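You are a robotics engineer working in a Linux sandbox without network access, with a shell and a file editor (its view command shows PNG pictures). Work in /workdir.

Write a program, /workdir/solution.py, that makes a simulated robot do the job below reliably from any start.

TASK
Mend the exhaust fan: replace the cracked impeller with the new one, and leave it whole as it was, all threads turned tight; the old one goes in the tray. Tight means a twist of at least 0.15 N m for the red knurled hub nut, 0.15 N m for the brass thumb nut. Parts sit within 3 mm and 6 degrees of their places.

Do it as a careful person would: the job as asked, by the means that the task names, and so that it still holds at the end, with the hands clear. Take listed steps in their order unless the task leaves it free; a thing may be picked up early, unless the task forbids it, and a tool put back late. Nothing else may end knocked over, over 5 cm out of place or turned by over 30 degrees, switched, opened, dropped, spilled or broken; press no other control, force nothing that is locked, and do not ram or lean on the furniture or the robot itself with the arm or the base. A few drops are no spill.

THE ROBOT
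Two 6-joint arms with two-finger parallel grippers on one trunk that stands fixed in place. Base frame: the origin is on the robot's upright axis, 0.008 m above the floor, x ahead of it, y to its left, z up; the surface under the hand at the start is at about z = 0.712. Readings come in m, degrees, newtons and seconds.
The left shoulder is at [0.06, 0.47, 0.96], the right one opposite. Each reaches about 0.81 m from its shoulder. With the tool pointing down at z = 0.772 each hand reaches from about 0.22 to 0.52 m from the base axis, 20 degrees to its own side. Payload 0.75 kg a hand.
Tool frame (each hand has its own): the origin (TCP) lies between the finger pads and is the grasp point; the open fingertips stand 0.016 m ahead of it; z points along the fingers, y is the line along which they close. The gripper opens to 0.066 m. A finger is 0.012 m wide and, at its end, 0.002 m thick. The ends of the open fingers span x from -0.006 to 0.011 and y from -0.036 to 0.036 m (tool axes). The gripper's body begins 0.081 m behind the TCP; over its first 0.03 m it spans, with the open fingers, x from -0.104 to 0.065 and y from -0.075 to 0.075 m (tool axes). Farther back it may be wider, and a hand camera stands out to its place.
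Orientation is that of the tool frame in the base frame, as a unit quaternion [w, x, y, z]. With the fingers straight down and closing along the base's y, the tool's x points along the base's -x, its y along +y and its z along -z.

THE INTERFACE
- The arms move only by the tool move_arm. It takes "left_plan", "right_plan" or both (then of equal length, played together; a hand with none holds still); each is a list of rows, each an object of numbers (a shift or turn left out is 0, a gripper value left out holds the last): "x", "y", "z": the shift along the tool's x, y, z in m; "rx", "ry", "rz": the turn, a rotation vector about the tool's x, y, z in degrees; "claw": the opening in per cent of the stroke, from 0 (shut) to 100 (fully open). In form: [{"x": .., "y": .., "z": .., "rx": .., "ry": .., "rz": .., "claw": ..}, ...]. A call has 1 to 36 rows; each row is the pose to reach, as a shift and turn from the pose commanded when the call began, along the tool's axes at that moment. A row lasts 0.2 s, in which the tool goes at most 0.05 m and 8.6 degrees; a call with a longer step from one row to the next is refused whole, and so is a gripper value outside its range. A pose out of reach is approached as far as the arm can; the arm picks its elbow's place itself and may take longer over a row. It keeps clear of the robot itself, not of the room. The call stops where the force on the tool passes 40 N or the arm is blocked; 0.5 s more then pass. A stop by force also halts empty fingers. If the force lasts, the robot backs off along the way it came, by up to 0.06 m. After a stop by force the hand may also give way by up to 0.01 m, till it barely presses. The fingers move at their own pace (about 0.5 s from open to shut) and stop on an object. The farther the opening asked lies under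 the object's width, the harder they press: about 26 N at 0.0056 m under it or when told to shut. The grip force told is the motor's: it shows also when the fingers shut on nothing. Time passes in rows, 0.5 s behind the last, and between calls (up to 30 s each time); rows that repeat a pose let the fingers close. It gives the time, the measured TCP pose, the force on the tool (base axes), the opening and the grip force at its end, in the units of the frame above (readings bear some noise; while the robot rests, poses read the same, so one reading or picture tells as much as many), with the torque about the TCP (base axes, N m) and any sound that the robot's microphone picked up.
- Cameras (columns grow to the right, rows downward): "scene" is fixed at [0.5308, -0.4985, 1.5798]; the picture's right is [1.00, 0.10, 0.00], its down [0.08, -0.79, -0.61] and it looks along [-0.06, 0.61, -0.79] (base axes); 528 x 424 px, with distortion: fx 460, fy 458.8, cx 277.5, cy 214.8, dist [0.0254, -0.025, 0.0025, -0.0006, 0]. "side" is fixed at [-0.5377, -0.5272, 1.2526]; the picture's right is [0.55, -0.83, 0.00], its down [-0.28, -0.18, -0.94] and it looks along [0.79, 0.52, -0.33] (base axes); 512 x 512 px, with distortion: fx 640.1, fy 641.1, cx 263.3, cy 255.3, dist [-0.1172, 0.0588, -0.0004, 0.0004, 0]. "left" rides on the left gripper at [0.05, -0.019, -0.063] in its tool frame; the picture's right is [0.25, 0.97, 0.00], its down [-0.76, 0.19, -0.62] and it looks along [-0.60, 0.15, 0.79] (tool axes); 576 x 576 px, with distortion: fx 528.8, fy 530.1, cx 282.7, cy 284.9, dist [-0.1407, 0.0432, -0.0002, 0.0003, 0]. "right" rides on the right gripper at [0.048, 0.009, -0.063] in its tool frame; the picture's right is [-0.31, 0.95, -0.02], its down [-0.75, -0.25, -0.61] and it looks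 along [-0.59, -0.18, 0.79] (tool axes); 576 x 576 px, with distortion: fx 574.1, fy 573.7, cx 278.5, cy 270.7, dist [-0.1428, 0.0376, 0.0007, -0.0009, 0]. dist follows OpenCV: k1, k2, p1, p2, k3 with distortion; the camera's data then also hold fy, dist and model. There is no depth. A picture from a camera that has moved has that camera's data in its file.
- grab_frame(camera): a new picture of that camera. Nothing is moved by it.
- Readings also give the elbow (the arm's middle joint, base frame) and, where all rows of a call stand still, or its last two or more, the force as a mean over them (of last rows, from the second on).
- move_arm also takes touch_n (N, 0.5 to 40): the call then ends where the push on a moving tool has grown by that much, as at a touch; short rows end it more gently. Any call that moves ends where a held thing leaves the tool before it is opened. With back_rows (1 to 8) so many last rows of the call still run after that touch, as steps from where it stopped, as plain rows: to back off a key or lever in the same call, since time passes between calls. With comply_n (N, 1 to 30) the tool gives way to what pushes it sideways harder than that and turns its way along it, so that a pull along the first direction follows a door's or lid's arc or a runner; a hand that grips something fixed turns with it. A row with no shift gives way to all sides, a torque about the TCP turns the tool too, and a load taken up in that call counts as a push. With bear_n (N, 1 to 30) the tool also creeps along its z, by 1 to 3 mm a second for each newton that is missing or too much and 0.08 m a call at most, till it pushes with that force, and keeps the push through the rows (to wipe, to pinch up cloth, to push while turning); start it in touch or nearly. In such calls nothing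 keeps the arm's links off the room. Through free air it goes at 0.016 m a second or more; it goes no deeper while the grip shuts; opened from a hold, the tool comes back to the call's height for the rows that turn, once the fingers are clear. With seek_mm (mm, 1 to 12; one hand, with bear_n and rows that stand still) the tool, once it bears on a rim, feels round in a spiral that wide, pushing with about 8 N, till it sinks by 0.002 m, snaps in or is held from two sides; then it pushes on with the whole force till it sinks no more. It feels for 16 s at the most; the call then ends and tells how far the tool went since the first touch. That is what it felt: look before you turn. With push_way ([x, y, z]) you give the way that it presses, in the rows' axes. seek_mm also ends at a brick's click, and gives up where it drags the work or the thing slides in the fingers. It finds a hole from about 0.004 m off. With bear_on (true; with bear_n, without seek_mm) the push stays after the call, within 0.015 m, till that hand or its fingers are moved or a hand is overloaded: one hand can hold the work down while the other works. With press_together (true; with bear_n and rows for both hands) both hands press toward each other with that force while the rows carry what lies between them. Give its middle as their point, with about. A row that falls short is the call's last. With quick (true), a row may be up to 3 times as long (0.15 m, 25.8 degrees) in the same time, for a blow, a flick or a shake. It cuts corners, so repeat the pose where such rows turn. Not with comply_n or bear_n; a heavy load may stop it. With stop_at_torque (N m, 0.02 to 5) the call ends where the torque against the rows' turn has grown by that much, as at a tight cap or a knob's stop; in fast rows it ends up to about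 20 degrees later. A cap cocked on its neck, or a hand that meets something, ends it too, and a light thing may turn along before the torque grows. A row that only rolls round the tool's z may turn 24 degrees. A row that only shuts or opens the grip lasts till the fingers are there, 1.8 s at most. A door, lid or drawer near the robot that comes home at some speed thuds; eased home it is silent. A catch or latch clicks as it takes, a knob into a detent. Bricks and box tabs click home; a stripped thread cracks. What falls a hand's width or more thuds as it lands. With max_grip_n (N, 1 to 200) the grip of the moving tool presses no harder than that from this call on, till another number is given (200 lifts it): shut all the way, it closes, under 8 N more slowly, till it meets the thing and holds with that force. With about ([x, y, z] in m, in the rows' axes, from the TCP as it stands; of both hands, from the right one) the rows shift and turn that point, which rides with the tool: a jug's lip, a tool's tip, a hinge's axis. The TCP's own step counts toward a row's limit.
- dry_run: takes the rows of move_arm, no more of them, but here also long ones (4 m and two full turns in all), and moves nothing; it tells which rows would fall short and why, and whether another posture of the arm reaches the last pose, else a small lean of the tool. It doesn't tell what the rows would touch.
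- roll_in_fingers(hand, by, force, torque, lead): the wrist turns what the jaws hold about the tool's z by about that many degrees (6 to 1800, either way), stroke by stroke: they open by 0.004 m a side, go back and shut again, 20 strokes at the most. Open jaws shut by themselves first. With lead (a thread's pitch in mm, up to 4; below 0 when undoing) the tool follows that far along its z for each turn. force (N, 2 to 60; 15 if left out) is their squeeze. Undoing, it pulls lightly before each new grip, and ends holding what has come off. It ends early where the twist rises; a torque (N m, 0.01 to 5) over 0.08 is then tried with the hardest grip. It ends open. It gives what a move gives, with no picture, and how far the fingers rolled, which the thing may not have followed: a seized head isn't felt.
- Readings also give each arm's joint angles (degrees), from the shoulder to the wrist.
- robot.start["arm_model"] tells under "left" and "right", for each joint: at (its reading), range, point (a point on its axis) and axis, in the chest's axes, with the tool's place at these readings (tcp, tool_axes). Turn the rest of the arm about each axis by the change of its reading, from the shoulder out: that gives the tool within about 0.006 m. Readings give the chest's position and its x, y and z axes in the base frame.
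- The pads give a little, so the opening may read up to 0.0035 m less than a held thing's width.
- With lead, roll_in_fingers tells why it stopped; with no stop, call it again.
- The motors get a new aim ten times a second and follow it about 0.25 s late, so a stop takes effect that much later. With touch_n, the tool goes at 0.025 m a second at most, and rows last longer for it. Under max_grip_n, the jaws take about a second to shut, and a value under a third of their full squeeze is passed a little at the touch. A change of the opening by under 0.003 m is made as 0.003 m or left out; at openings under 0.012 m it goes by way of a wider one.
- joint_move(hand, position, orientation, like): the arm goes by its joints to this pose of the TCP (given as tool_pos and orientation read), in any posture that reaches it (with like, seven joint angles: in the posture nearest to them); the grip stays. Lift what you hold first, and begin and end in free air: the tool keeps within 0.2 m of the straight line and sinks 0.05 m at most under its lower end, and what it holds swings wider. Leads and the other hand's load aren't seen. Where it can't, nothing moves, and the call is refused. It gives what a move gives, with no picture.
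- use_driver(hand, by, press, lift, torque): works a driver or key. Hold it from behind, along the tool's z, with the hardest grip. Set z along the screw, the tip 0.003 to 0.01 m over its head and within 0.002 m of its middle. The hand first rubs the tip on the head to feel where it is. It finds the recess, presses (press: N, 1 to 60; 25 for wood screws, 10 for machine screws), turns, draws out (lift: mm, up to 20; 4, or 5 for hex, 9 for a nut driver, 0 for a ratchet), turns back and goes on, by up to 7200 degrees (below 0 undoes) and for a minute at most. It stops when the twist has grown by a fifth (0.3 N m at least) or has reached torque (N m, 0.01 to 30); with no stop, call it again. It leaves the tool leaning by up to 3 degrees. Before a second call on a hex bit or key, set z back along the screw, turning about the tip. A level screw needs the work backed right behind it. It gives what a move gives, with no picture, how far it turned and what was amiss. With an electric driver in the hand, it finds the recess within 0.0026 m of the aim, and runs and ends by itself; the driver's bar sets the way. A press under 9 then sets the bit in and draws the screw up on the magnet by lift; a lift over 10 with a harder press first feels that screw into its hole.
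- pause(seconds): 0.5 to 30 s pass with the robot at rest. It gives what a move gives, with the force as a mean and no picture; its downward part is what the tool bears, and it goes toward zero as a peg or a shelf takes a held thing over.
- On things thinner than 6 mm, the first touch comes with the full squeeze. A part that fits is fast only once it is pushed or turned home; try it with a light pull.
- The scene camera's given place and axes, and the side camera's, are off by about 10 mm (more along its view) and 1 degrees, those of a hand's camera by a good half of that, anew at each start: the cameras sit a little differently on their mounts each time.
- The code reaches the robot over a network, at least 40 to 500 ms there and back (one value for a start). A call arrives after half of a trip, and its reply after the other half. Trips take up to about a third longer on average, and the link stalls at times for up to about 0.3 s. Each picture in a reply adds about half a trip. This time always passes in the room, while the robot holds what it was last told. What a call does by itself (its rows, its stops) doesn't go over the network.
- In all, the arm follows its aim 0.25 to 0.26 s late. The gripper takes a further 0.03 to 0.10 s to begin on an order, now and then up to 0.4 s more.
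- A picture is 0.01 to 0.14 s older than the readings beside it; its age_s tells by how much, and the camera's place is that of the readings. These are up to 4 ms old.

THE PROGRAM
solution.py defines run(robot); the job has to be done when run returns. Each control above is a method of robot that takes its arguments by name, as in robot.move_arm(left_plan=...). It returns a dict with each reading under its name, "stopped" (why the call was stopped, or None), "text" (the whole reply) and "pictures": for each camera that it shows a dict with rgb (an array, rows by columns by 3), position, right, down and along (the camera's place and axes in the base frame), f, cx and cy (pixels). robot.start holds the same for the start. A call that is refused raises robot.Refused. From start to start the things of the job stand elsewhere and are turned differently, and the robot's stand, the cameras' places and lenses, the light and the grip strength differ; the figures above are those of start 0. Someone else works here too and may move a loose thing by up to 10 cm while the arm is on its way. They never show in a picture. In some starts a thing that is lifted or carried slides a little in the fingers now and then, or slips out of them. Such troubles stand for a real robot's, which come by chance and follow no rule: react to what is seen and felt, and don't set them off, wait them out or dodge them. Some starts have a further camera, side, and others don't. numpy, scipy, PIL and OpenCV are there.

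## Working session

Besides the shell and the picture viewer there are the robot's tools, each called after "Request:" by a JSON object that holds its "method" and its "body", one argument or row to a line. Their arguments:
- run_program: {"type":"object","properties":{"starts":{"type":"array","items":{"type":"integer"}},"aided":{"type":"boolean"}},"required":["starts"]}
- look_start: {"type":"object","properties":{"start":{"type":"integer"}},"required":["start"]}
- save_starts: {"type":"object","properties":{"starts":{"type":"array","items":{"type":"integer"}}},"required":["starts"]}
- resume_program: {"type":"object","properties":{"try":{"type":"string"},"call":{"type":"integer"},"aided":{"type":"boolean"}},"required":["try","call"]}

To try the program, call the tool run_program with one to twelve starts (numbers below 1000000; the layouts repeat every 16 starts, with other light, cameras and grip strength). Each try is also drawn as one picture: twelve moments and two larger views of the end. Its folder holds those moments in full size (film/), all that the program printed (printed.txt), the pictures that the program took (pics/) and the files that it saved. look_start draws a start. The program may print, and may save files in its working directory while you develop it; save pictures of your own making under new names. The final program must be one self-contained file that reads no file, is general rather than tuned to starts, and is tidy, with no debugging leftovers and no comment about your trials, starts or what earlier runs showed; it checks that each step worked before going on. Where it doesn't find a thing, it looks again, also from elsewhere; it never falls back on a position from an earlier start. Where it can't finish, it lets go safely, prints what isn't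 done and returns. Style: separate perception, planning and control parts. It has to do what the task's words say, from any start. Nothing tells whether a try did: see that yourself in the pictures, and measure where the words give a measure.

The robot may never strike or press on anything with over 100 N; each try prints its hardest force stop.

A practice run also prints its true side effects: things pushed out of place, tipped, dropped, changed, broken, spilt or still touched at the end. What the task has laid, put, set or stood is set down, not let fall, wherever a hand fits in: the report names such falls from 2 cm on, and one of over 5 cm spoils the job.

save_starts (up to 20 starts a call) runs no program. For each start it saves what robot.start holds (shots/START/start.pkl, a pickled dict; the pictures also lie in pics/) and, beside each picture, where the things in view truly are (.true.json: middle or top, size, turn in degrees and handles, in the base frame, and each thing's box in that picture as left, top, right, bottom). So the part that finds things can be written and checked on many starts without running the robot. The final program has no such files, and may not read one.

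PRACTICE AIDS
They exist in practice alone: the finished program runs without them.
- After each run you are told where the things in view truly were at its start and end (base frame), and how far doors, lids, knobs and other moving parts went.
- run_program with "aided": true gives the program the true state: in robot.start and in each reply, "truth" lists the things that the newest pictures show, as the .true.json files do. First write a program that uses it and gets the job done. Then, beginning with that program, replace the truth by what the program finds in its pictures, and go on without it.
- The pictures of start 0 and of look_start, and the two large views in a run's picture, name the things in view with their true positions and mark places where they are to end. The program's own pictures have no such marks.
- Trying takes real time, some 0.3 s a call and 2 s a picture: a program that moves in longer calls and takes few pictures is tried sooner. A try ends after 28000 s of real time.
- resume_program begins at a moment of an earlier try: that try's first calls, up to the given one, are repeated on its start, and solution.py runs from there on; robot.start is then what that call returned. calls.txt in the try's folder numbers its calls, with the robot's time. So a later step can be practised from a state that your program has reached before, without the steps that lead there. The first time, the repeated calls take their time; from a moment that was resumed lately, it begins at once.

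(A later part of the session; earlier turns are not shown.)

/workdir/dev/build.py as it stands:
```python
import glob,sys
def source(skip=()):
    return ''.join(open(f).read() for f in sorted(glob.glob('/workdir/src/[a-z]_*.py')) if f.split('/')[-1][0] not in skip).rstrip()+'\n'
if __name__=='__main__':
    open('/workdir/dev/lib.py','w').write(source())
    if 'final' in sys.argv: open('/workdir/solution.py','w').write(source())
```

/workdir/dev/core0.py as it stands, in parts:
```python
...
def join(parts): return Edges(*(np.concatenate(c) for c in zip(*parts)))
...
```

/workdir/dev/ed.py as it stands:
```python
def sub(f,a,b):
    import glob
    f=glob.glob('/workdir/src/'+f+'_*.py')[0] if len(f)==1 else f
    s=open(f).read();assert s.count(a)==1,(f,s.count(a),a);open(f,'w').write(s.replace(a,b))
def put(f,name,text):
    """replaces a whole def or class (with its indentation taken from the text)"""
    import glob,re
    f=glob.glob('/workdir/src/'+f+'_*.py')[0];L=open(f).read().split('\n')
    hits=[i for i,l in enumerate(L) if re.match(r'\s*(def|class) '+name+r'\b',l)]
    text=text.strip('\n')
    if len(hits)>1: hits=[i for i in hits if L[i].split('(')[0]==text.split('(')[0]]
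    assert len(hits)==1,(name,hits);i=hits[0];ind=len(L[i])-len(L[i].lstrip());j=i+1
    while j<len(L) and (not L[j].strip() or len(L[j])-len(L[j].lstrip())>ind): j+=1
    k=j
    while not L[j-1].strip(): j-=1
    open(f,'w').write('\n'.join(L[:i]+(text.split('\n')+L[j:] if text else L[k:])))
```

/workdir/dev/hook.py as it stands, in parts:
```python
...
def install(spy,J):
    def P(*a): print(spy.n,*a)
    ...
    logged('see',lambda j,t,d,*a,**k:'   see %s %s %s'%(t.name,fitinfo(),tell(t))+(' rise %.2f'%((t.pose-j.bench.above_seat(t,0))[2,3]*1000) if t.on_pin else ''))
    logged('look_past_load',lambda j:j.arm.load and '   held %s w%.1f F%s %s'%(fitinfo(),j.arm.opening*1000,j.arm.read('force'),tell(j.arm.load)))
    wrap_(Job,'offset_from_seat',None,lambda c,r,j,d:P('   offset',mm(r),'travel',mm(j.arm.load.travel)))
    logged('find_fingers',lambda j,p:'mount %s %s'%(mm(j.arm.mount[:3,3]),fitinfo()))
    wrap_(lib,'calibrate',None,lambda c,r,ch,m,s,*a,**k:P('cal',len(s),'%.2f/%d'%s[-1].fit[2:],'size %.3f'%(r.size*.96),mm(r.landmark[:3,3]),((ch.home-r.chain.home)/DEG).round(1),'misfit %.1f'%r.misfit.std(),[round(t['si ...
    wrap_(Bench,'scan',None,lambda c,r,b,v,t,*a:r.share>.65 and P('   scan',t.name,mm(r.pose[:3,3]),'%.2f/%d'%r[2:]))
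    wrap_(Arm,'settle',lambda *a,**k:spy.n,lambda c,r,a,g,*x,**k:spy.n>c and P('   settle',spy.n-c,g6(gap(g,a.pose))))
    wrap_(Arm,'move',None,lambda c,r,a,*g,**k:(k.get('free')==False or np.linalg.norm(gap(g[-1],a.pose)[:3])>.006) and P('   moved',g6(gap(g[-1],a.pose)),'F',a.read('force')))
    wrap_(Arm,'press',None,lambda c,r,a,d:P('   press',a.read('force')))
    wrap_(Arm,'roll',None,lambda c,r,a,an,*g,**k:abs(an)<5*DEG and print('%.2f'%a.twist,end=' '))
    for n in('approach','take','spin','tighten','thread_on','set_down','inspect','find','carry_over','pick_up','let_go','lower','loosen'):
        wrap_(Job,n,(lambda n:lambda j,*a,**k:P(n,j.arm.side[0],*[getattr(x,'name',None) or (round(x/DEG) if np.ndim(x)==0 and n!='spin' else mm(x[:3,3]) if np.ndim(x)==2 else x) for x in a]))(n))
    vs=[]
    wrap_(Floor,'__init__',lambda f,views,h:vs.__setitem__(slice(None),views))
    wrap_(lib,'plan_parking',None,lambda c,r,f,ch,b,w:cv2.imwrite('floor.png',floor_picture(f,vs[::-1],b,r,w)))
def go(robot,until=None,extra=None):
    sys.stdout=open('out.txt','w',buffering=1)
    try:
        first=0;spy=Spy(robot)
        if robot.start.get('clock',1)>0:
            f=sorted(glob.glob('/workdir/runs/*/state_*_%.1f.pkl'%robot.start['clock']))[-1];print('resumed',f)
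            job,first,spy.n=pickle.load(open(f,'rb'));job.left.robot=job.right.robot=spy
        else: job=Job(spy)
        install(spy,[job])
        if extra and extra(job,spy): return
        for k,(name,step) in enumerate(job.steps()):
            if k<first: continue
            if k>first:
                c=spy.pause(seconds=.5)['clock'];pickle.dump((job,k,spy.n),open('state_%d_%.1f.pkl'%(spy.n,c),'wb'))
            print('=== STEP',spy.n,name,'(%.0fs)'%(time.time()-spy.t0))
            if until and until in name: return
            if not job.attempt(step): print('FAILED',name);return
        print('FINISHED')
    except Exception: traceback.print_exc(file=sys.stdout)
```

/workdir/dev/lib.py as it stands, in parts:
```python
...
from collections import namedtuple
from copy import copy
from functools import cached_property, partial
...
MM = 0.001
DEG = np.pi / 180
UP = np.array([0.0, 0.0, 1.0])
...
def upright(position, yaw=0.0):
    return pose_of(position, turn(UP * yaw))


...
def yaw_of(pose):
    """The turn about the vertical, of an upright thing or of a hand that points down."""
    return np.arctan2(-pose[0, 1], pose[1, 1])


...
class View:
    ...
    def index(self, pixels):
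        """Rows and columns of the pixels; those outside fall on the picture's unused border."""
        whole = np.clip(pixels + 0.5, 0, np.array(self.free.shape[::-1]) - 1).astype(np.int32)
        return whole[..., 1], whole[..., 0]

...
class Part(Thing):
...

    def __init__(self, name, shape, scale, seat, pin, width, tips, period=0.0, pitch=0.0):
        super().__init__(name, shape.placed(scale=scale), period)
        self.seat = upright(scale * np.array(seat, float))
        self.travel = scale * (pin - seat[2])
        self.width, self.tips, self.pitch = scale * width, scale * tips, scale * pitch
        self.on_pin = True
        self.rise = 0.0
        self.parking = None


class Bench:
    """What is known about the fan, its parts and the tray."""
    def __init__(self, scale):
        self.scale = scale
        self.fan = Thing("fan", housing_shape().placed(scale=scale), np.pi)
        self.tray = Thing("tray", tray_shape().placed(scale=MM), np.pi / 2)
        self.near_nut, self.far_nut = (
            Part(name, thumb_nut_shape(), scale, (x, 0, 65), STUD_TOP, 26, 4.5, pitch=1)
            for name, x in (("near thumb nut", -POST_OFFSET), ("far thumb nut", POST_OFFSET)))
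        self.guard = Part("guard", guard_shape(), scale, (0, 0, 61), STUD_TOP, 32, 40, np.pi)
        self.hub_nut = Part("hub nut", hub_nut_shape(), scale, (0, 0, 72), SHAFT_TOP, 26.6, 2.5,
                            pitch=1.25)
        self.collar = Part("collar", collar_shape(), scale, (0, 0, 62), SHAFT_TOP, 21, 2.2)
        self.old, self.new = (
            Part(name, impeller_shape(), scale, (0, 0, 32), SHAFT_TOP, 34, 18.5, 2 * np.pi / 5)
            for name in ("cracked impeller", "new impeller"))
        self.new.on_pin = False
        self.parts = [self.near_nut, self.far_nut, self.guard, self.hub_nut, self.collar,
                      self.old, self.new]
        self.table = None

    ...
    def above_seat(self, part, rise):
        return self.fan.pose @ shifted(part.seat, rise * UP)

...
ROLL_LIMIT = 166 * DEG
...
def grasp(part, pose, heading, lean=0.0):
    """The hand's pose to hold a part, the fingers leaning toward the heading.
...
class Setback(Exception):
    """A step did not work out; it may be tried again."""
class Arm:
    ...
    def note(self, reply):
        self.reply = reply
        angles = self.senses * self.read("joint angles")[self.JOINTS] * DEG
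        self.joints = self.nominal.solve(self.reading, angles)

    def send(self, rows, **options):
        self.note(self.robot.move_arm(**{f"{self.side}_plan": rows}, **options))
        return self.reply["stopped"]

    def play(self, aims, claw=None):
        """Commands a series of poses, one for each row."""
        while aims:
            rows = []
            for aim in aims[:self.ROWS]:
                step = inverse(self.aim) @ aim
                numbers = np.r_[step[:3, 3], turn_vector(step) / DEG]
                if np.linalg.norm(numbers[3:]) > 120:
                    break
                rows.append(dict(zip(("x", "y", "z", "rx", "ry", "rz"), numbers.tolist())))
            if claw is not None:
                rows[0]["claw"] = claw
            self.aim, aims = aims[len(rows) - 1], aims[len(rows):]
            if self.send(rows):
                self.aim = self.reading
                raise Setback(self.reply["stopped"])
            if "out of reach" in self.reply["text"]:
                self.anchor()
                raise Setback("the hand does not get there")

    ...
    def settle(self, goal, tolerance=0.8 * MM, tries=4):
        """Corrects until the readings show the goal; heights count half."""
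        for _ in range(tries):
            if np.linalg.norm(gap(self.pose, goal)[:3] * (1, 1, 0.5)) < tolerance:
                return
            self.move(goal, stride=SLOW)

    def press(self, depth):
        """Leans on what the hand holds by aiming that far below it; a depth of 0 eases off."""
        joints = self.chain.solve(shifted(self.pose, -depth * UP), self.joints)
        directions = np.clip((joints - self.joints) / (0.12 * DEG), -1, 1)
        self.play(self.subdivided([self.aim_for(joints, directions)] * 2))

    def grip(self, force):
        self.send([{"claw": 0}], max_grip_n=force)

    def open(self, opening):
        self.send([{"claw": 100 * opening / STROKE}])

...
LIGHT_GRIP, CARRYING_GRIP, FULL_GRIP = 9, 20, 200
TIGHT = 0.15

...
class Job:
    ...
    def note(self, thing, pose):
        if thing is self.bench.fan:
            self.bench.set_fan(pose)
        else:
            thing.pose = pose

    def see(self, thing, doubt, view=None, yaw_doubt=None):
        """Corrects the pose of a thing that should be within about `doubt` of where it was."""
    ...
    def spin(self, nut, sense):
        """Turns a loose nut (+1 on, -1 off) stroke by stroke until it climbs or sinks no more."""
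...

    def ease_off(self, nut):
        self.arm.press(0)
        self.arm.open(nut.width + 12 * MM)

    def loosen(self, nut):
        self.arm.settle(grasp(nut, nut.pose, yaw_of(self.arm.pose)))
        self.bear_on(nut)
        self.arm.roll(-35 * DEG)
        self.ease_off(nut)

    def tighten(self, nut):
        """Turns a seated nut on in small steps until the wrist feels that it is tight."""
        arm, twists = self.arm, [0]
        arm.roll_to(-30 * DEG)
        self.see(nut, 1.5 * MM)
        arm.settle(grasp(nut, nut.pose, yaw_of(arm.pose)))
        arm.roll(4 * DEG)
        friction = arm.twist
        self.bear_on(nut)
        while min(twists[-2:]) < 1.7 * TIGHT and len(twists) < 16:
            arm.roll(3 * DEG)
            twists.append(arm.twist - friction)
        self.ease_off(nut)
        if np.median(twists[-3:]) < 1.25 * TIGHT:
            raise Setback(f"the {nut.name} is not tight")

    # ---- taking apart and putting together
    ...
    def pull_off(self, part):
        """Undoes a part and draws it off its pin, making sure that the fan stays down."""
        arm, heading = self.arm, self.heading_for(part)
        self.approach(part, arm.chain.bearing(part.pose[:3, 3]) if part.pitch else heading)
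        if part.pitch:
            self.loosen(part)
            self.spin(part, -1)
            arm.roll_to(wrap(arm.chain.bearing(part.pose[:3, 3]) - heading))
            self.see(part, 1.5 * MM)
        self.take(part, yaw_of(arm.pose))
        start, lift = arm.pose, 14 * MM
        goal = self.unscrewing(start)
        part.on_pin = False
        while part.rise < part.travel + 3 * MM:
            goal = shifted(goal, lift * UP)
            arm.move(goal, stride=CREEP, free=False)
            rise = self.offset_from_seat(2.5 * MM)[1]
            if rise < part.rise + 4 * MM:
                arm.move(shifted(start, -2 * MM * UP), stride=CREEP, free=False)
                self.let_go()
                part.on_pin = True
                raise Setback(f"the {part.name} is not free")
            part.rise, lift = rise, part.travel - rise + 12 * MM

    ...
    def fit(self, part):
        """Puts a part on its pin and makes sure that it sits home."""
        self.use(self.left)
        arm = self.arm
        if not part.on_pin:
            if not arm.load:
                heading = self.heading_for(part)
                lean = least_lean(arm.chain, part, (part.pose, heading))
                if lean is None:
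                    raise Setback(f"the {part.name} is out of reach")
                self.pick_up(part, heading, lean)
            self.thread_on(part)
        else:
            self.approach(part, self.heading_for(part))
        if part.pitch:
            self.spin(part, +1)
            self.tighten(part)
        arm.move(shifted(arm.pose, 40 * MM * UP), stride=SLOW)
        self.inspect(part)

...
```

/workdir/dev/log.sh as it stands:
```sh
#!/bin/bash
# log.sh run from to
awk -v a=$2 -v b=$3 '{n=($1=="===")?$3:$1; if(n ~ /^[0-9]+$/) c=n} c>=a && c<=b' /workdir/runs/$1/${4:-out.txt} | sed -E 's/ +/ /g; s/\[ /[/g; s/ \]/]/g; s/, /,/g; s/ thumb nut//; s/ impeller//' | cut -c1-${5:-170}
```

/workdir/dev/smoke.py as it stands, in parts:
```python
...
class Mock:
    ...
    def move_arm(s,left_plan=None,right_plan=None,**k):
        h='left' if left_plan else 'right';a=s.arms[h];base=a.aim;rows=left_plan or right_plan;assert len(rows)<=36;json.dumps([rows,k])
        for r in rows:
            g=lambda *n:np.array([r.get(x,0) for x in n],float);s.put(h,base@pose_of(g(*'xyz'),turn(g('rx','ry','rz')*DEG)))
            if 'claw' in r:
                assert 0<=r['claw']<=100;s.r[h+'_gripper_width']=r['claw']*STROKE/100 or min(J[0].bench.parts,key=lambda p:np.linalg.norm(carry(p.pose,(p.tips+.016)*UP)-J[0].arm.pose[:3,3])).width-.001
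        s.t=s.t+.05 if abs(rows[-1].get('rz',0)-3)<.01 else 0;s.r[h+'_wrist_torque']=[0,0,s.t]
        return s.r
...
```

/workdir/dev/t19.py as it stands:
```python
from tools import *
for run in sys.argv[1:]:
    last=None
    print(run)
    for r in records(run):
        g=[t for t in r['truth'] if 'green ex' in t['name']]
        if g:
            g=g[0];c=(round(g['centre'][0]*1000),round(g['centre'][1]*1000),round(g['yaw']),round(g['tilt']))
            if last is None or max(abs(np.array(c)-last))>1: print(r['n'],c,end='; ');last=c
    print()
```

```bash
cd /workdir && f() { dev/log.sh 019_start12 $1 $2 calls.log 250 | grep -v picture | sed -E "s/np.float64//g; s/move_ l t[0-9/]* //; s/'//g; s/[()]//g"; }; f 387 434; f 491 520; dev/log.sh 019_start12 603 630 | grep -v " settle" | cut -c1-130 | sed -E 's/\[[-0-9. ]*\] ([01]\.[0-9]*\/)/\1/'
```

```text
387 1 {claw: 59.6} [373.2 250.1 807.5] j7 3.5 F [-0.82,0.27,1.65] Tz -0.02 w 39.8 0.0 
388 8 {claw: 56.5,rz: -162.6} [374.3 249.5 807.7] j7 165.1 F [-0.1,-0.9,0.4] Tz -0.01 w 36.7 0.0 
390 6 {x: -1.6,z: -3.1,rx: -1.5,ry: -3.9} [369.8 252.3 806.1] j7 164.8 F [-0.1,-1.0,-1.4] Tz -0.02 w 36.7 0.0 
391 6 {} [371.5 251.8 806.1] j7 164.3 F [1.1,-1.2,-0.9] Tz 0.01 w 36.7 0.0 
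392 16 {claw: 0.0,rz: 330.4,z: 1.2} {max_grip_n: 9} [371.1 252.3 805.9] j7 -165.5 F [-0.4,0.9,0.3] Tz -0.01 w 24.1 8.2 
393 16 {claw: 56.5,rz: -331.3} [371.4 252. 805.9] j7 164.6 F [-1.6,-0.2,-0.6] Tz -0.01 w 37.2 0.0 
395 16 {claw: 0.0,rz: 330.7,z: 1.2} {max_grip_n: 9} [371.4 251.5 805.8] j7 -164.5 F [1.0,0.2,-2.0] Tz 0.01 w 22.7 8.8 
396 16 {claw: 56.5,rz: -330.3} [371.8 251.9 805.8] j7 164.1 F [-0.2,0.6,-1.6] Tz 0.02 w 37.8 0.0 
398 16 {claw: 0.0,rz: 330.3,z: 1.2} {max_grip_n: 9} [372.1 251.6 805.4] j7 -164.3 F [0.8,1.3,-0.9] Tz 0.05 w 24.1 8.4 
399 16 {claw: 56.5,rz: -330.0} [372.4 251.7 805.3] j7 163.9 F [0.9,0.1,-0.5] Tz -0.01 w 37.0 0.1 
401 16 {claw: 0.0,rz: 330.1,z: 1.2} {max_grip_n: 9} [372.4 251.4 805.2] j7 -164.7 F [0.4,-0.4,-0.7] Tz 0.04 w 24.4 6.4 
402 16 {claw: 56.5,rz: -330.6} [372.4 250.9 805.2] j7 164.8 F [0.0,-1.2,-0.3] Tz 0.01 w 37.5 0.1 
404 6 {z: -1.8} [371.8 251.9 804.7] j7 165.1 F [0.9,-1.5,-0.3] Tz 0.0 w 37.5 0.0 
405 16 {claw: 0.0,rz: 331.1,z: 1.2} {max_grip_n: 9} [372.2 252.2 804.7] j7 -165.3 F [0.2,-0.5,-1.0] Tz 0.03 w 23.5 7.3 
406 16 {claw: 56.5,rz: -331.1} [372.9 251.7 804.9] j7 164.0 F [-0.5,1.0,-1.3] Tz 0.01 w 37.5 0.0 
408 6 {} [371.7 252.5 803.6] j7 163.9 F [2.1,-2.1,-0.3] Tz -0.01 w 37.5 0.0 
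409 16 {claw: 0.0,rz: 330.1,z: 1.2} {max_grip_n: 9} [371.8 252.8 803.5] j7 -165.6 F [-1.4,0.7,-1.5] Tz 0.04 w 23.8 8.6 
410 16 {claw: 56.5,rz: -331.3} [372.2 252.6 803.6] j7 164.5 F [0.2,-0.6,0.3] Tz 0.0 w 36.7 0.2 
412 16 {claw: 0.0,rz: 330.6,z: 1.2} {max_grip_n: 9} [372.7 252.4 803.7] j7 -165.2 F [-0.9,0.4,0.0] Tz 0.05 w 23.8 7.9 
413 16 {claw: 56.5,rz: -331.2} [373.2 251.6 803.7] j7 164.5 F [-2.2,0.4,0.1] Tz -0.04 w 37.8 0.1 
415 6 {} [372. 252.8 801.6] j7 164.5 F [0.3,0.2,-0.1] Tz -0.01 w 37.8 0.0 
416 16 {claw: 0.0,rz: 330.8,z: 1.2} {max_grip_n: 9} [373.5 253.6 802.1] j7 -164.9 F [0.4,0.2,0.1] Tz 0.13 w 24.1 8.5 
417 16 {claw: 56.5,rz: -330.7} [372.8 252.7 802.1] j7 163.9 F [-1.9,1.4,0.5] Tz -0.01 w 36.7 0.0 
419 6 {rz: 134.0} [372.8 252.3 802.1] j7 31.2 F [-1.5,1.0,-0.3] Tz 0.02 w 36.7 0.0 
421 6 {x: -3.2,z: -1.1} [374.4 253.9 801.] j7 30.7 F [-3.3,2.0,-0.8] Tz -0.02 w 36.7 0.0 
422 6 {} [375.6 253.3 801.6] j7 31.7 F [-2.7,1.9,0.1] Tz 0.04 w 36.7 0.1 
423 1 {rz: 4.0} [375.5 253.1 801.6] j7 27.7 F [-0.7,0.0,-0.2] Tz -0.02 w 36.7 0.0 
424 1 {claw: 0} {max_grip_n: 200} [375.7 252.7 801.7] j7 27.3 F [-0.64,0.11,-0.57] Tz -0.02 w 23.8 33.2 
425 2 {x: 3.2,y: 1.8,z: 11.0} [375.9 252.6 801.3] j7 27.3 F [-3.4,5.0,11.4] Tz -0.01 w 23.5 33.2 
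426 1 {rz: 3.0} [376.1 252.6 801.2] j7 25.3 F [-4.1,3.3,12.0] Tz 0.18 w 23.5 32.8 
427 1 {rz: 3.0} [376.6 252.4 801.1] j7 22.3 F [-2.5,2.8,9.0] Tz 0.12 w 23.5 32.8 
428 1 {rz: 3.0} [376.5 252.4 800.8] j7 19.0 F [-2.8,1.8,9.5] Tz 0.08 w 23.2 32.9 
429 1 {rz: 3.0} [376.4 252.3 800.4] j7 15.5 F [-1.9,0.7,7.9] Tz 0.04 w 22.7 33.3 
430 1 {rz: 3.0} [376.7 252.1 800.3] j7 12.4 F [-3.9,1.4,10.7] Tz -0.09 w 22.4 33.0 
431 1 {rz: 3.0} [376.9 252. 800.2] j7 10.0 F [-1.1,0.3,7.5] Tz 0.17 w 22.4 32.9 
432 1 {rz: 3.0} [376.9 251.9 800.2] j7 7.7 F [-1.9,0.5,7.8] Tz 0.26 w 22.4 33.0 
433 1 {rz: 3.0} [376.8 251.8 800.1] j7 5.2 F [-4.0,1.2,8.7] Tz 0.41 w 22.4 33.9 
434 2 {x: -5.3,z: -9.7,ry: -1.3,rz: -2.0} [376.7 251.9 800.3] j7 4.8 F [-2.0,0.7,0.5] Tz -0.05 w 22.4 32.7 
491 16 {claw: 0.0,rz: 331.5} {max_grip_n: 9} [405.5 164.1 802.9] j7 -164.6 F [-2.0,2.7,-0.1] Tz 0.07 w 22.4 8.7 
492 16 {claw: 55.7,rz: -330.3} [405.2 163.5 802.8] j7 164.1 F [-2.1,2.0,0.7] Tz -0.01 w 36.4 0.0 
494 6 {y: -1.3,z: -1.3} [407.8 164.2 802.8] j7 163.8 F [0.9,-1.6,0.2] Tz -0.02 w 36.4 0.1 
495 6 {} [406.3 163.9 802.7] j7 163.8 F [1.4,-1.6,1.0] Tz 0.02 w 36.4 0.1 
496 16 {claw: 0.0,rz: 330.1} {max_grip_n: 9} [406.6 165.1 802.3] j7 -165.1 F [-0.2,1.5,-0.4] Tz 0.06 w 22.7 9.2 
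497 16 {claw: 55.7,rz: -331.0} [406.5 164.3 802.5] j7 164.1 F [-0.9,0.4,-0.2] Tz 0.03 w 36.7 0.1 
499 6 {y: -2.0} [407.8 165.5 799.4] j7 163.9 F [0.3,-0.3,-0.1] Tz 0.01 w 36.7 0.0 
500 6 {} [408.7 164.2 800.5] j7 163.9 F [0.9,-0.9,-0.9] Tz 0.01 w 36.7 0.0 
501 16 {claw: 0.0,rz: 330.0} {max_grip_n: 9} [409. 165. 800.2] j7 -165.3 F [-1.5,2.0,0.4] Tz 0.06 w 22.7 8.5 
502 16 {claw: 55.7,rz: -331.2} [408.7 164.4 800.2] j7 164.1 F [2.4,-2.3,0.4] Tz -0.03 w 36.4 0.1 
504 6 {y: -1.5} [408.9 165.4 800.9] j7 164.2 F [-0.4,0.7,0.6] Tz 0.01 w 36.4 0.0 
505 16 {claw: 0.0,rz: 330.4} {max_grip_n: 9} [410.4 166.2 800.5] j7 -165.2 F [-1.2,2.5,-0.1] Tz 0.03 w 22.7 8.4 
506 16 {claw: 55.7,rz: -330.9} [409.5 165.7 800.9] j7 164.2 F [-1.2,1.8,0.2] Tz 0.02 w 36.7 0.0 
508 6 {y: -2.3} [412.3 165.4 799.6] j7 164.0 F [1.7,-0.3,0.1] Tz 0.03 w 36.7 0.0 
509 16 {claw: 0.0,rz: 330.3} {max_grip_n: 9} [412.4 166. 799.5] j7 -165.4 F [-0.5,1.1,0.2] Tz 0.0 w 22.7 8.3 
510 16 {claw: 55.7,rz: -331.2} [412.1 166. 799.5] j7 164.5 F [-1.4,2.1,-0.5] Tz 0.0 w 36.7 0.0 
512 16 {claw: 0.0,rz: 330.6} {max_grip_n: 9} [412.6 165.6 799.3] j7 -164.8 F [0.3,0.2,0.1] Tz 0.01 w 22.4 9.0 
513 16 {claw: 55.7,rz: -330.7} [411.9 166.1 799.5] j7 165.1 F [-2.2,2.2,0.6] Tz 0.01 w 36.4 0.1 
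515 16 {claw: 0.0,rz: 331.2} {max_grip_n: 9} [412.3 164.2 799.2] j7 -165.1 F [-0.4,0.2,0.7] Tz 0.02 w 22.7 8.2 
516 16 {claw: 55.7,rz: -330.8} [413. 164.4 799.2] j7 164.2 F [0.1,0.5,-0.3] Tz 0.03 w 36.7 0.1 
518 6 {} [411. 165.7 797.1] j7 164.3 F [-3.0,2.8,-0.2] Tz -0.05 w 36.7 0.0 
519 16 {claw: 0.0,rz: 330.5} {max_grip_n: 9} [411.3 161.3 797.4] j7 -166.1 F [0.6,-3.7,-0.4] Tz 0.03 w 11.2 2.9 [stopped in row 16 left hand: the held thing left the tool; the commanded pose is now the measured 
520 1 {claw: 66.7} [411.5 162. 797.4] j7 -166.0 F [-0.74,1.09,-0.29] Tz 0.01 w 44.2 0.1 
603 thread_on l near
605 held [0.1 -0.1 -0.1] 0.95/42 w22.1 F[-0.3 -0.7 -0.6] T[348,356,823] y-150 t0
605 see fan [0.1 0.7 -0.8] 0.87/274 T[359,262,712] y52 t0
605 offset [1. 48.6] travel 11.2
607 held [0. -0.2 -0.1] 1.00/44 w22.1 F[-0.5 0. -1.] T[347,357,795] y-138 t0
607 see fan [0.3 -0.1 0.1] 0.87/149 T[359,262,712] y52 t0
607 offset [0.2 20.5] travel 11.2
613 moved [1.5 0.9 5.2] [0.2 -0.6 0.2] F [-4.7 2.8 11.2]
614 held [-0.2 -0.1 0.8] 0.91/40 w22.4 F[-4.7 2.8 11.2] T[349,358,785] y-151 t2
614 see fan [0.2 0.3 -0.3] 0.82/132 T[359,262,712] y52 t0
614 offset [1.6 11.2] travel 11.2
616 held [-0.1 -0. 0.1] 0.98/43 w22.4 F[1. -1.7 -1.1] T[347,358,794] y-139 t0
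616 see fan [-0.2 -0.5 0.3] 0.83/118 T[359,262,712] y52 t0
616 offset [0.8 19.8] travel 11.2
619 moved [0.5 -0. 1.1] [-0.3 -0.3 0.1] F [1.3 -0.8 0.5]
620 held [0. 0. -0.] 0.95/42 w22.4 F[1.3 -0.8 0.5] T[347,357,781] y-151 t0
620 see fan [-0.2 0.4 -0.2] 0.84/112 T[359,262,712] y52 t0
620 offset [0.1 6.3] travel 11.2
620 let_go l
621 spin l near 1
623 see near [-0.2 0.1 -0.] 0.84/64 T[347,357,781] y-150 t0 rise 6.32
627 see near [0.6 0.3 -1.1] 0.88/67 T[348,358,780] y-119 t0 rise 5.26
630 see near [-0.2 0. -0.9] 0.82/62 T[348,358,779] y-76 t0 rise 4.37
```

```bash
cd /workdir && for s in 2 8 12; do grep -E "see (near|far|hub).*rise" runs/017_start$s/out.txt | awk '{if($3!=p){printf "\n%s:",$3;p=$3}; printf " %s",$NF}'; done; python - <<'E'
import sys;sys.path.insert(0,'dev')
from ed import *
put('f','spin','''
    def wind_back(self, nut, sense):
        """Rolls the open fingers round a nut to the start of a stroke, and sees how high it is."""
        arm = self.arm
        arm.roll_to(-sense * ROLL_LIMIT)
        self.see(nut, 1.5 * MM)
        nut.rise = (nut.pose - self.bench.above_seat(nut, 0))[2, 3]
        arm.settle(grasp(nut, nut.pose, yaw_of(arm.pose)), 1.2 * MM)
        return nut.rise

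    def unscrew(self, nut):
        """Turns a nut off, stroke by stroke, until it climbs no more."""
        arm, rises = self.arm, [self.wind_back(nut, -1)]
        with self.leaning_on(nut, FULL_GRIP, FIRM_PRESS):
            arm.roll(-35 * DEG)
        while len(rises) < 3 or rises[-1] - rises[-3] > 0.9 * nut.pitch:
            arm.grip(LIGHT_GRIP)
            arm.roll_to(-ROLL_LIMIT, nut.pitch)
            arm.open(nut.width + 12 * MM)
            rises.append(self.wind_back(nut, -1))
        if nut.rise < nut.thread / 2:
            raise Setback(f"the {nut.name} does not come loose")

    def run_down(self, nut):
        """Turns a nut on with a light grip, until it is about half a turn short of its seat."""
        rises = [self.wind_back(nut, +1)]
        end = max(nut.rise - nut.thread, 0) + 0.6 * MM
        while nut.rise - end > 0.25 * nut.pitch:
            angle = min(2 * np.pi * (nut.rise - end) / nut.pitch, 2 * ROLL_LIMIT)
            with self.leaning_on(nut, LIGHT_GRIP, LIGHT_PRESS):
                self.arm.roll_to(angle - ROLL_LIMIT, nut.pitch)
            rises.append(self.wind_back(nut, +1))
            if angle < 2 * ROLL_LIMIT or len(rises) > 2 and rises[-3] - nut.rise < 0.6 * nut.pitch:
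                break
        if nut.rise > nut.thread / 2:
            raise Setback(f"the {nut.name} does not run on its thread")
''')
put('f','bear_on','''
    @contextmanager
    def leaning_on(self, nut, force, depth):
        """Grips a nut and leans on it, so that the fan does not turn along with it."""
        self.arm.grip(force)
        self.arm.press(depth)
        yield
        self.arm.press(0)
        self.arm.open(nut.width + 12 * MM)
''')
put('f','ease_off','');put('f','loosen','')
put('f','tighten','''
    def tighten(self, nut):
        """Turns a nut home in small steps, until the wrist feels that it is tight."""
        arm = self.arm
        for _ in range(4):
            twists = np.zeros(2)
            with self.leaning_on(nut, FULL_GRIP, FIRM_PRESS):
                while (min(twists[-2:]) < 2 * TIGHT and sum(twists > TIGHT) < 10
                       and arm.joints[5] > 4 * DEG - ROLL_LIMIT):
                    arm.roll((3 if twists[-1] > 0.8 * TIGHT else 10) * DEG, nut.pitch)
                    twists = np.r_[twists, arm.twist]
            if np.sort(twists)[-2] > 1.6 * TIGHT:
                return
            self.wind_back(nut, +1)
        raise Setback(f"the {nut.name} is not tight")
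''')
sub('f','''            self.loosen(part)
            self.spin(part, -1)
''','''            self.unscrew(part)
''')
sub('f','self.spin(part, +1)','self.run_down(part)')
sub('f','TIGHT = 0.15','LIGHT_PRESS, FIRM_PRESS = 2 * MM, 4.5 * MM\nTIGHT = 0.15')
sub('a','from copy','from contextlib import contextmanager\nfrom copy')
put('e','roll','''
    def roll(self, angle, pitch=0.0):
        """Rolls clockwise about the fingers' axis, following a thread of that pitch."""
        count, advance = int(abs(angle) / (23.5 * DEG)) + 1, pitch * angle / (2 * np.pi)
        self.aim = self.aim @ upright(advance * UP, angle)
        self.send([{"rz": share * angle / DEG, "z": share * advance}
                   for share in np.arange(1, count + 1) / count])
''')
put('e','roll_to','''
    def roll_to(self, angle, pitch=0.0):
        """Rolls to an angle that is counted clockwise from the middle of the joint's range."""
        self.roll(angle + self.joints[5], pitch)
''')
put('e','send','''
    def send(self, rows, **options):
        self.note(self.robot.move_arm(**{f"{self.side}_plan": rows}, **options))
        if self.reply["stopped"]:
            self.aim = self.reading
            raise Setback(self.reply["stopped"])
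''')
sub('e','''            if self.send(rows):
                self.aim = self.reading
                raise Setback(self.reply["stopped"])
''','''            self.send(rows)
''')
sub('c','period=0.0, pitch=0.0):','period=0.0, thread=(0, 0)):')
sub('c','''        self.width, self.tips, self.pitch = scale * width, scale * tips, scale * pitch
''','''        self.width, self.tips = scale * width, scale * tips
        self.pitch, self.thread = scale * np.array(thread)
''')
sub('c','26, 4.5, pitch=1)','26, 5.5, thread=(1, 6.8))')
sub('c','pitch=1.25)','thread=(1.25, 6.6))')
sub('dev/hook.py',"'let_go','lower','loosen'","'let_go','lower','unscrew'")
sub('dev/hook.py',"'take','spin'","'take','run_down'")
sub('dev/hook.py',"abs(an)<5*DEG","abs(an)<11*DEG")
sub('dev/hook.py',"lambda c,r,a,d:P('   press'","lambda c,r,a,d:d and P('   press'")
E
python dev/build.py && python -c "import sys;sys.path.insert(0,'dev');import hook"
cat > dev/l.sh <<'E'
#!/bin/bash
/workdir/dev/log.sh $1 $2 $3 | grep -vE " settle${4:+|$4}" | sed -E 's/\[[-0-9. ]*\] ([01]\.[0-9]*\/)/\1/; s/(moved \[[^]]*\]) \[[^]]*\]/\1/' | cut -c1-160
E
cat > dev/c.sh <<'E'
#!/bin/bash
/workdir/dev/log.sh $1 $2 $3 calls.log 300 | grep -v picture | sed -E "s/np.float64//g; s/move_ . t[0-9/]* //; s/'//g; s/[()]//g"
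E
chmod +x dev/*.sh
```

```text
near: -0.06 -0.38 -0.57 0.26 1.28 1.94 2.92 3.75 4.70 5.64 6.31 6.26 6.24
far: -0.08 -0.32 -0.41 0.34 1.49 2.09 3.16 4.01 4.88 5.71 6.41 6.28 6.30
hub: 0.86 0.64 0.40 1.15 2.22 3.40 4.88 5.63 7.20 6.47 6.73
near: 0.21 -0.12 -0.25 0.47 1.31 2.15 3.09 3.80 4.70 5.39 5.22 5.46
far: -0.24 -0.47 -0.66 0.08 0.76 1.81 2.64 3.60 4.16 5.09 4.87 5.02
hub: 0.52 0.19 0.13 0.92 1.94 3.13 4.39 5.33 6.40 7.02 7.14 7.30
near: -0.19 -0.25 -0.41 0.47 1.28 1.91 2.86 3.82 4.58 5.29 5.82 5.82 6.01
far: 0.07 -0.10 0.03 0.75 1.76 2.52 2.91 4.05 5.00 5.76 6.28 6.41 6.60
hub: 0.61 0.19 0.17 0.48 1.64 2.38 3.49 4.95 5.79 6.75 6.71 7.10
```

Request:
{"method": "resume_program", "body": {
  "try": "018_start12",
  "call": 367,
  "aided": true
}}

```text
start 12: the program ran to its end; ended at 835 s after 30 calls; force stops 0; side effects: the hand isn't clear of fan spinner; picture: runs/020_start12/film.png
truly, at the start (base frame, m): new impeller middle [0.35, 0.071, 0.727], turned 52.0 degrees; brass collar middle [0.389, 0.25, 0.776], turned -82.0 degrees; wire guard middle [0.389, 0.25, 0.795], turned -37.0 degrees; red knurled hub nut middle [0.389, 0.25, 0.79], turned -82.0 degrees; brass thumb nut middle [0.312, 0.308, 0.782], turned -82.0 degrees; brass thumb nut middle [0.466, 0.192, 0.782], turned -82.0 degrees; cracked impeller middle [0.389, 0.247, 0.757], turned -82.0 degrees; fan scrap top [0.377, -0.1, 0.716], turned -104.0 degrees; green exhaust fan middle [0.389, 0.25, 0.751], turned -82.0 degrees; tray middle [0.377, -0.1, 0.722], turned -104.0 degrees; batten holder middle [0.549, -0.048, 0.733], turned -88.0 degrees; see-through carrier bag middle [0.575, -0.1, 0.771]; exhaust fan leaflet middle [0.712, 0.334, 0.845], turned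 -103.0 degrees; wide yellow tape roll middle [0.59, 0.021, 0.743], turned -88.0 degrees; batten holder middle [0.55, -0.117, 0.733], turned -88.0 degrees; screw box middle [0.561, -0.188, 0.731], turned -83.0 degrees
truly, at the end (base frame, m): new impeller middle [0.376, 0.254, 0.757], turned 33.0 degrees; brass collar middle [0.373, 0.252, 0.776], turned -101.0 degrees; wire guard middle [0.452, 0.563, 0.736], turned -30.0 degrees; red knurled hub nut middle [0.373, 0.252, 0.797], turned 32.0 degrees; brass thumb nut middle [0.428, 0.392, 0.72], turned -77.0 degrees; brass thumb nut middle [0.518, 0.301, 0.72], turned -87.0 degrees; cracked impeller middle [0.378, -0.105, 0.73], turned -128.0 degrees; fan scrap top [0.377, -0.1, 0.716], turned -104.0 degrees; green exhaust fan middle [0.373, 0.252, 0.751], turned -113.0 degrees; wide yellow tape roll middle [0.59, 0.021, 0.743], turned -88.0 degrees; exhaust fan leaflet middle [0.712, 0.334, 0.845], turned -103.0 degrees; batten holder middle [0.549, -0.048, 0.733], turned -88.0 degrees; tray middle [0.377, -0.1, 0.722], turned -104.0 degrees; lead's lamp holder middle [0.54, -0.334, 0.729], turned 138.0 degrees; lamp holder push bar middle [0.542, -0.337, 0.729], slid to -0.003 (shut -0.003, open 0.003); see-through carrier bag middle [0.575, -0.1, 0.771]
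truly, parts that move: lamp holder push bar slides from -3 (shut) to 3 (open) mm: -3 at the start, -3 to -3 on the way, -3 at the end
```

```bash
cd /workdir && tail -3 runs/020_start12/out.txt; python - <<'E'
import sys;sys.path.insert(0,'dev')
from ed import *
sub('dev/hook.py',"job.left.robot=job.right.robot=spy\n","""job.left.robot=job.right.robot=spy
            fresh=Bench(job.bench.scale)
            for a,b in zip(job.bench.parts+[job.bench.fan,job.bench.tray],fresh.parts+[fresh.fan,fresh.tray]):
                for k,v in vars(b).items():
                    if k not in('pose','on_pin','rise','seat','parking','colour','tight') or not hasattr(a,k): setattr(a,k,v)
            for k,v in vars(fresh).items(): vars(job.bench).setdefault(k,v)
""")
E
```

```text
    end = max(nut.rise - nut.thread, 0) + 0.6 * MM
                         ^^^^^^^^^^
AttributeError: 'Part' object has no attribute 'thread'
```

Request:
{"method": "resume_program", "body": {
  "try": "018_start12",
  "call": 367,
  "aided": true
}}

```text
start 12: the program ran to its end; ended at 1672 s after 601 calls; force stops 0; side effects: none; picture: runs/021_start12/film.png
truly, at the start (base frame, m): new impeller middle [0.35, 0.071, 0.727], turned 52.0 degrees; brass collar middle [0.389, 0.25, 0.776], turned -82.0 degrees; wire guard middle [0.389, 0.25, 0.795], turned -37.0 degrees; red knurled hub nut middle [0.389, 0.25, 0.79], turned -82.0 degrees; brass thumb nut middle [0.312, 0.308, 0.782], turned -82.0 degrees; brass thumb nut middle [0.466, 0.192, 0.782], turned -82.0 degrees; cracked impeller middle [0.389, 0.247, 0.757], turned -82.0 degrees; fan scrap top [0.377, -0.1, 0.716], turned -104.0 degrees; green exhaust fan middle [0.389, 0.25, 0.751], turned -82.0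 degrees; tray middle [0.377, -0.1, 0.722], turned -104.0 degrees; batten holder middle [0.549, -0.048, 0.733], turned -88.0 degrees; see-through carrier bag middle [0.575, -0.1, 0.771]; exhaust fan leaflet middle [0.712, 0.334, 0.845], turned -103.0 degrees; wide yellow tape roll middle [0.59, 0.021, 0.743], turned -88.0 degrees; batten holder middle [0.55, -0.117, 0.733], turned -88.0 degrees; screw box middle [0.561, -0.188, 0.731], turned -83.0 degrees
truly, at the end (base frame, m): new impeller middle [0.388, 0.254, 0.757], turned 47.0 degrees; brass collar middle [0.386, 0.252, 0.776], turned -88.0 degrees; wire guard middle [0.387, 0.252, 0.795], turned -52.0 degrees; red knurled hub nut middle [0.386, 0.252, 0.791], turned -142.0 degrees; brass thumb nut middle [0.327, 0.327, 0.782], turned -34.0 degrees; brass thumb nut middle [0.445, 0.176, 0.782], turned 143.0 degrees; cracked impeller middle [0.378, -0.105, 0.73], turned -128.0 degrees; fan scrap top [0.377, -0.1, 0.716], turned -104.0 degrees; green exhaust fan middle [0.386, 0.252, 0.751], turned -97.0 degrees; wide yellow tape roll middle [0.59, 0.021, 0.743], turned -88.0 degrees; exhaust fan leaflet middle [0.712, 0.334, 0.845], turned -103.0 degrees; lead's lamp holder middle [0.54, -0.334, 0.729], turned 138.0 degrees; lamp holder push bar middle [0.542, -0.337, 0.729], slid to -0.003 (shut -0.003, open 0.003); batten holder middle [0.549, -0.048, 0.733], turned -88.0 degrees; tray middle [0.377, -0.1, 0.722], turned -104.0 degrees; holder box middle [0.625, -0.424, 0.744], turned -88.0 degrees
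truly, parts that move: lamp holder push bar slides from -3 (shut) to 3 (open) mm: -3 at the start, -3 to -3 on the way, -3 at the end
```

```bash
cd /workdir && cat > dev/brief.py <<'E'
"""compact story of a run"""
import re,sys,glob
run=glob.glob('/workdir/runs/'+sys.argv[1])[0];a,b=(int(x) for x in (sys.argv[2:4] or (0,99999)));n=0;out=''
for l in open(run+'/out.txt'):
    m=re.match(r'((?:-?\d\.\d\d )*)(\d+) +(.*)',l)
    if l.startswith('==='): n=int(l.split()[2])
    if m: n=int(m[2])
    if not a<=n<=b: continue
    if not m: out+='\n'+l.strip()[:110].replace('=== STEP ','')+' ';continue
    t=m[3];w=t.split()
    if m[1]: k=m[1].split();out+='tw(%d)['%len(k)+' '.join(str(round(float(x)*100)) for x in k[-9:])+'] '
    if 'rise' in w and ('nut' in w or prev=='inspect'): out+='%.1f '%float(w[-1])
    elif w[0]=='offset': out+='o'+re.sub(r' +',',',t[t.index('[')+1:t.index(']')].strip())+' '
    elif w[0] in('find','scan','rescue','right_up'): out+='<%d %s> '%(n,t[:70])
    elif w[0] in('tighten','inspect','thread_on','set_down','run_down','unscrew','pick_up'): out+='%s@%d '%(w[0][:4],n)
    prev=w[0]
print(out)
E
python dev/brief.py 021*;cd dev; python t19.py 021_start12; tail -22 ../runs/021*/out.txt | cut -c1-120; grep -v "^[0-9]* picture" ../runs/021*/calls.log | grep -E "\['" | cut -c1-20,150-400 | head
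```

```text
resumed /workdir/runs/018_start12/state_367_787.8.pkl 
367 fit the hub nut (0s) pick@367 thre@377 o2.4,45.5 o2.4,19.6 o0.3,6.9 run_@387 6.6 5.6 4.9 3.6 2.5 1.4 0.9 tigh@436 tw(28)[28 35 28 24 25 15 11 32 39] insp@469 0.7 
471 fit the guard (189s) pick@471 thre@479 o1.6,49.2 o1.1,25.1 o0.6,9.5 insp@490 0.1 
492 fit the far thumb nut (230s) pick@492 thre@503 o1.7,47.3 o1.4,21.7 o0.9,11.1 o1.,18. o0.4,6.5 run_@520 6.5 5.6 4.7 4.0 3.1 2.1 1.2 0.8 tigh@575 tw(35)[6 8 5 12 6 14 12 21 26] 0.1 tw(4)[13 24 30 31] insp@626 0.3 
628 fit the near thumb nut (536s) pick@628 thre@640 o1.7,47.7 o0.8,20.1 o1.8,10.9 o0.6,20. o0.4,6.1 run_@655 6.0 5.1 4.2 3.5 2.6 1.7 0.9 0.7 tigh@711 tw(33)[5 0 2 0 1 1 0 0 3] -0.3 tw(13)[11 14 12 17 18 28 19 33 40] insp@768 -0.3 
770 slide the fan back (867s) 
Setback: the fan does not slide where it should. 
Setback: the fan does not slide where it should. 
Setback: the fan does not slide where it should. 
Setback: the fan does not slide where it should. 
Setback: the fan does not slide where it should. 
FAILED slide the fan back 
021_start12
369 (372, 254, -113, 0); 379 (373, 251, -113, 0); 616 (371, 251, -113, 0); 783 (384, 251, -98, 0); 944 (386, 252, -97, 0); 
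Setback: the fan does not slide where it should.
933 approach l guard -52
935    see fan [-0.2 -0.2  0.6] [-0.2  0.3 -0.1] 0.81/271 T[385, 252, 712] y-97 t0
937    see guard [ 0.1 -0.2 -0.5] [-0.2  0.1  0.3] 0.74/157 T[386, 252, 771] y-52 t0 rise -0.49
939    see guard [ 0.3  0.  -0.5] [-0.2 -0.2 -0.3] 0.66/125 T[386, 252, 771] y-52 t0 rise -0.95
941    moved [-2.6  0.7  0.4] [ 0.1  0.4 -2.1] F [-2.8  0.8  2. ]
944    see fan [-1.9  1.6 -0.5] [-0.2  0.2  0.1] 0.82/280 T[386, 252, 712] y-97 t0
944 approach l guard -52
946    see fan [-0.2  0.1  0.1] [-0.2  0.3 -0. ] 0.82/272 T[386, 252, 712] y-97 t0
948    see guard [ 0.1 -0.1 -0.3] [-0.1  0.1  0.1] 0.73/153 T[386, 252, 771] y-52 t0 rise -0.27
950    see guard [ 0.2 -0.5 -0.1] [-0.3 -0.1  0.1] 0.70/133 T[386, 252, 771] y-52 t0 rise -0.42
952    settle 2 [ 0.1  0.5 -0.7] [ 0.1  0.  -0. ]
954    moved [-1.7 -0.1 -0.1] [ 0.2  0.2 -2.2] F [-1.2  1.6  0.3]
957    see fan [-2.4  2.3 -0.1] [-0.1  0.2 -0. ] 0.82/277 T[386, 252, 712] y-97 t0
957 approach l guard -52
959    see fan [-0.1 -0.3  0. ] [-0.2  0.3  0. ] 0.82/270 T[386, 252, 712] y-97 t0
961    see guard [-0.1 -0.3 -0.4] [-0.3 -0.  -2.1] 0.74/158 T[386, 252, 771] y-52 t0 rise -0.36
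963    see guard [ 0.1 -0.2  0.2] [-0.3  0.   2.1] 0.70/136 T[386, 252, 771] y-52 t0 rise -0.18
965    moved [-1.8  0.9  0.1] [ 0.2  0.2 -1.7] F [-1.1  0.4  0.6]
968    see fan [-2.6  1.5 -0.1] [-0.2  0.3  0.2] 0.82/278 T[386, 252, 712] y-97 t0
Setback: the fan does not slide where it should.
FAILED slide the fan back
```

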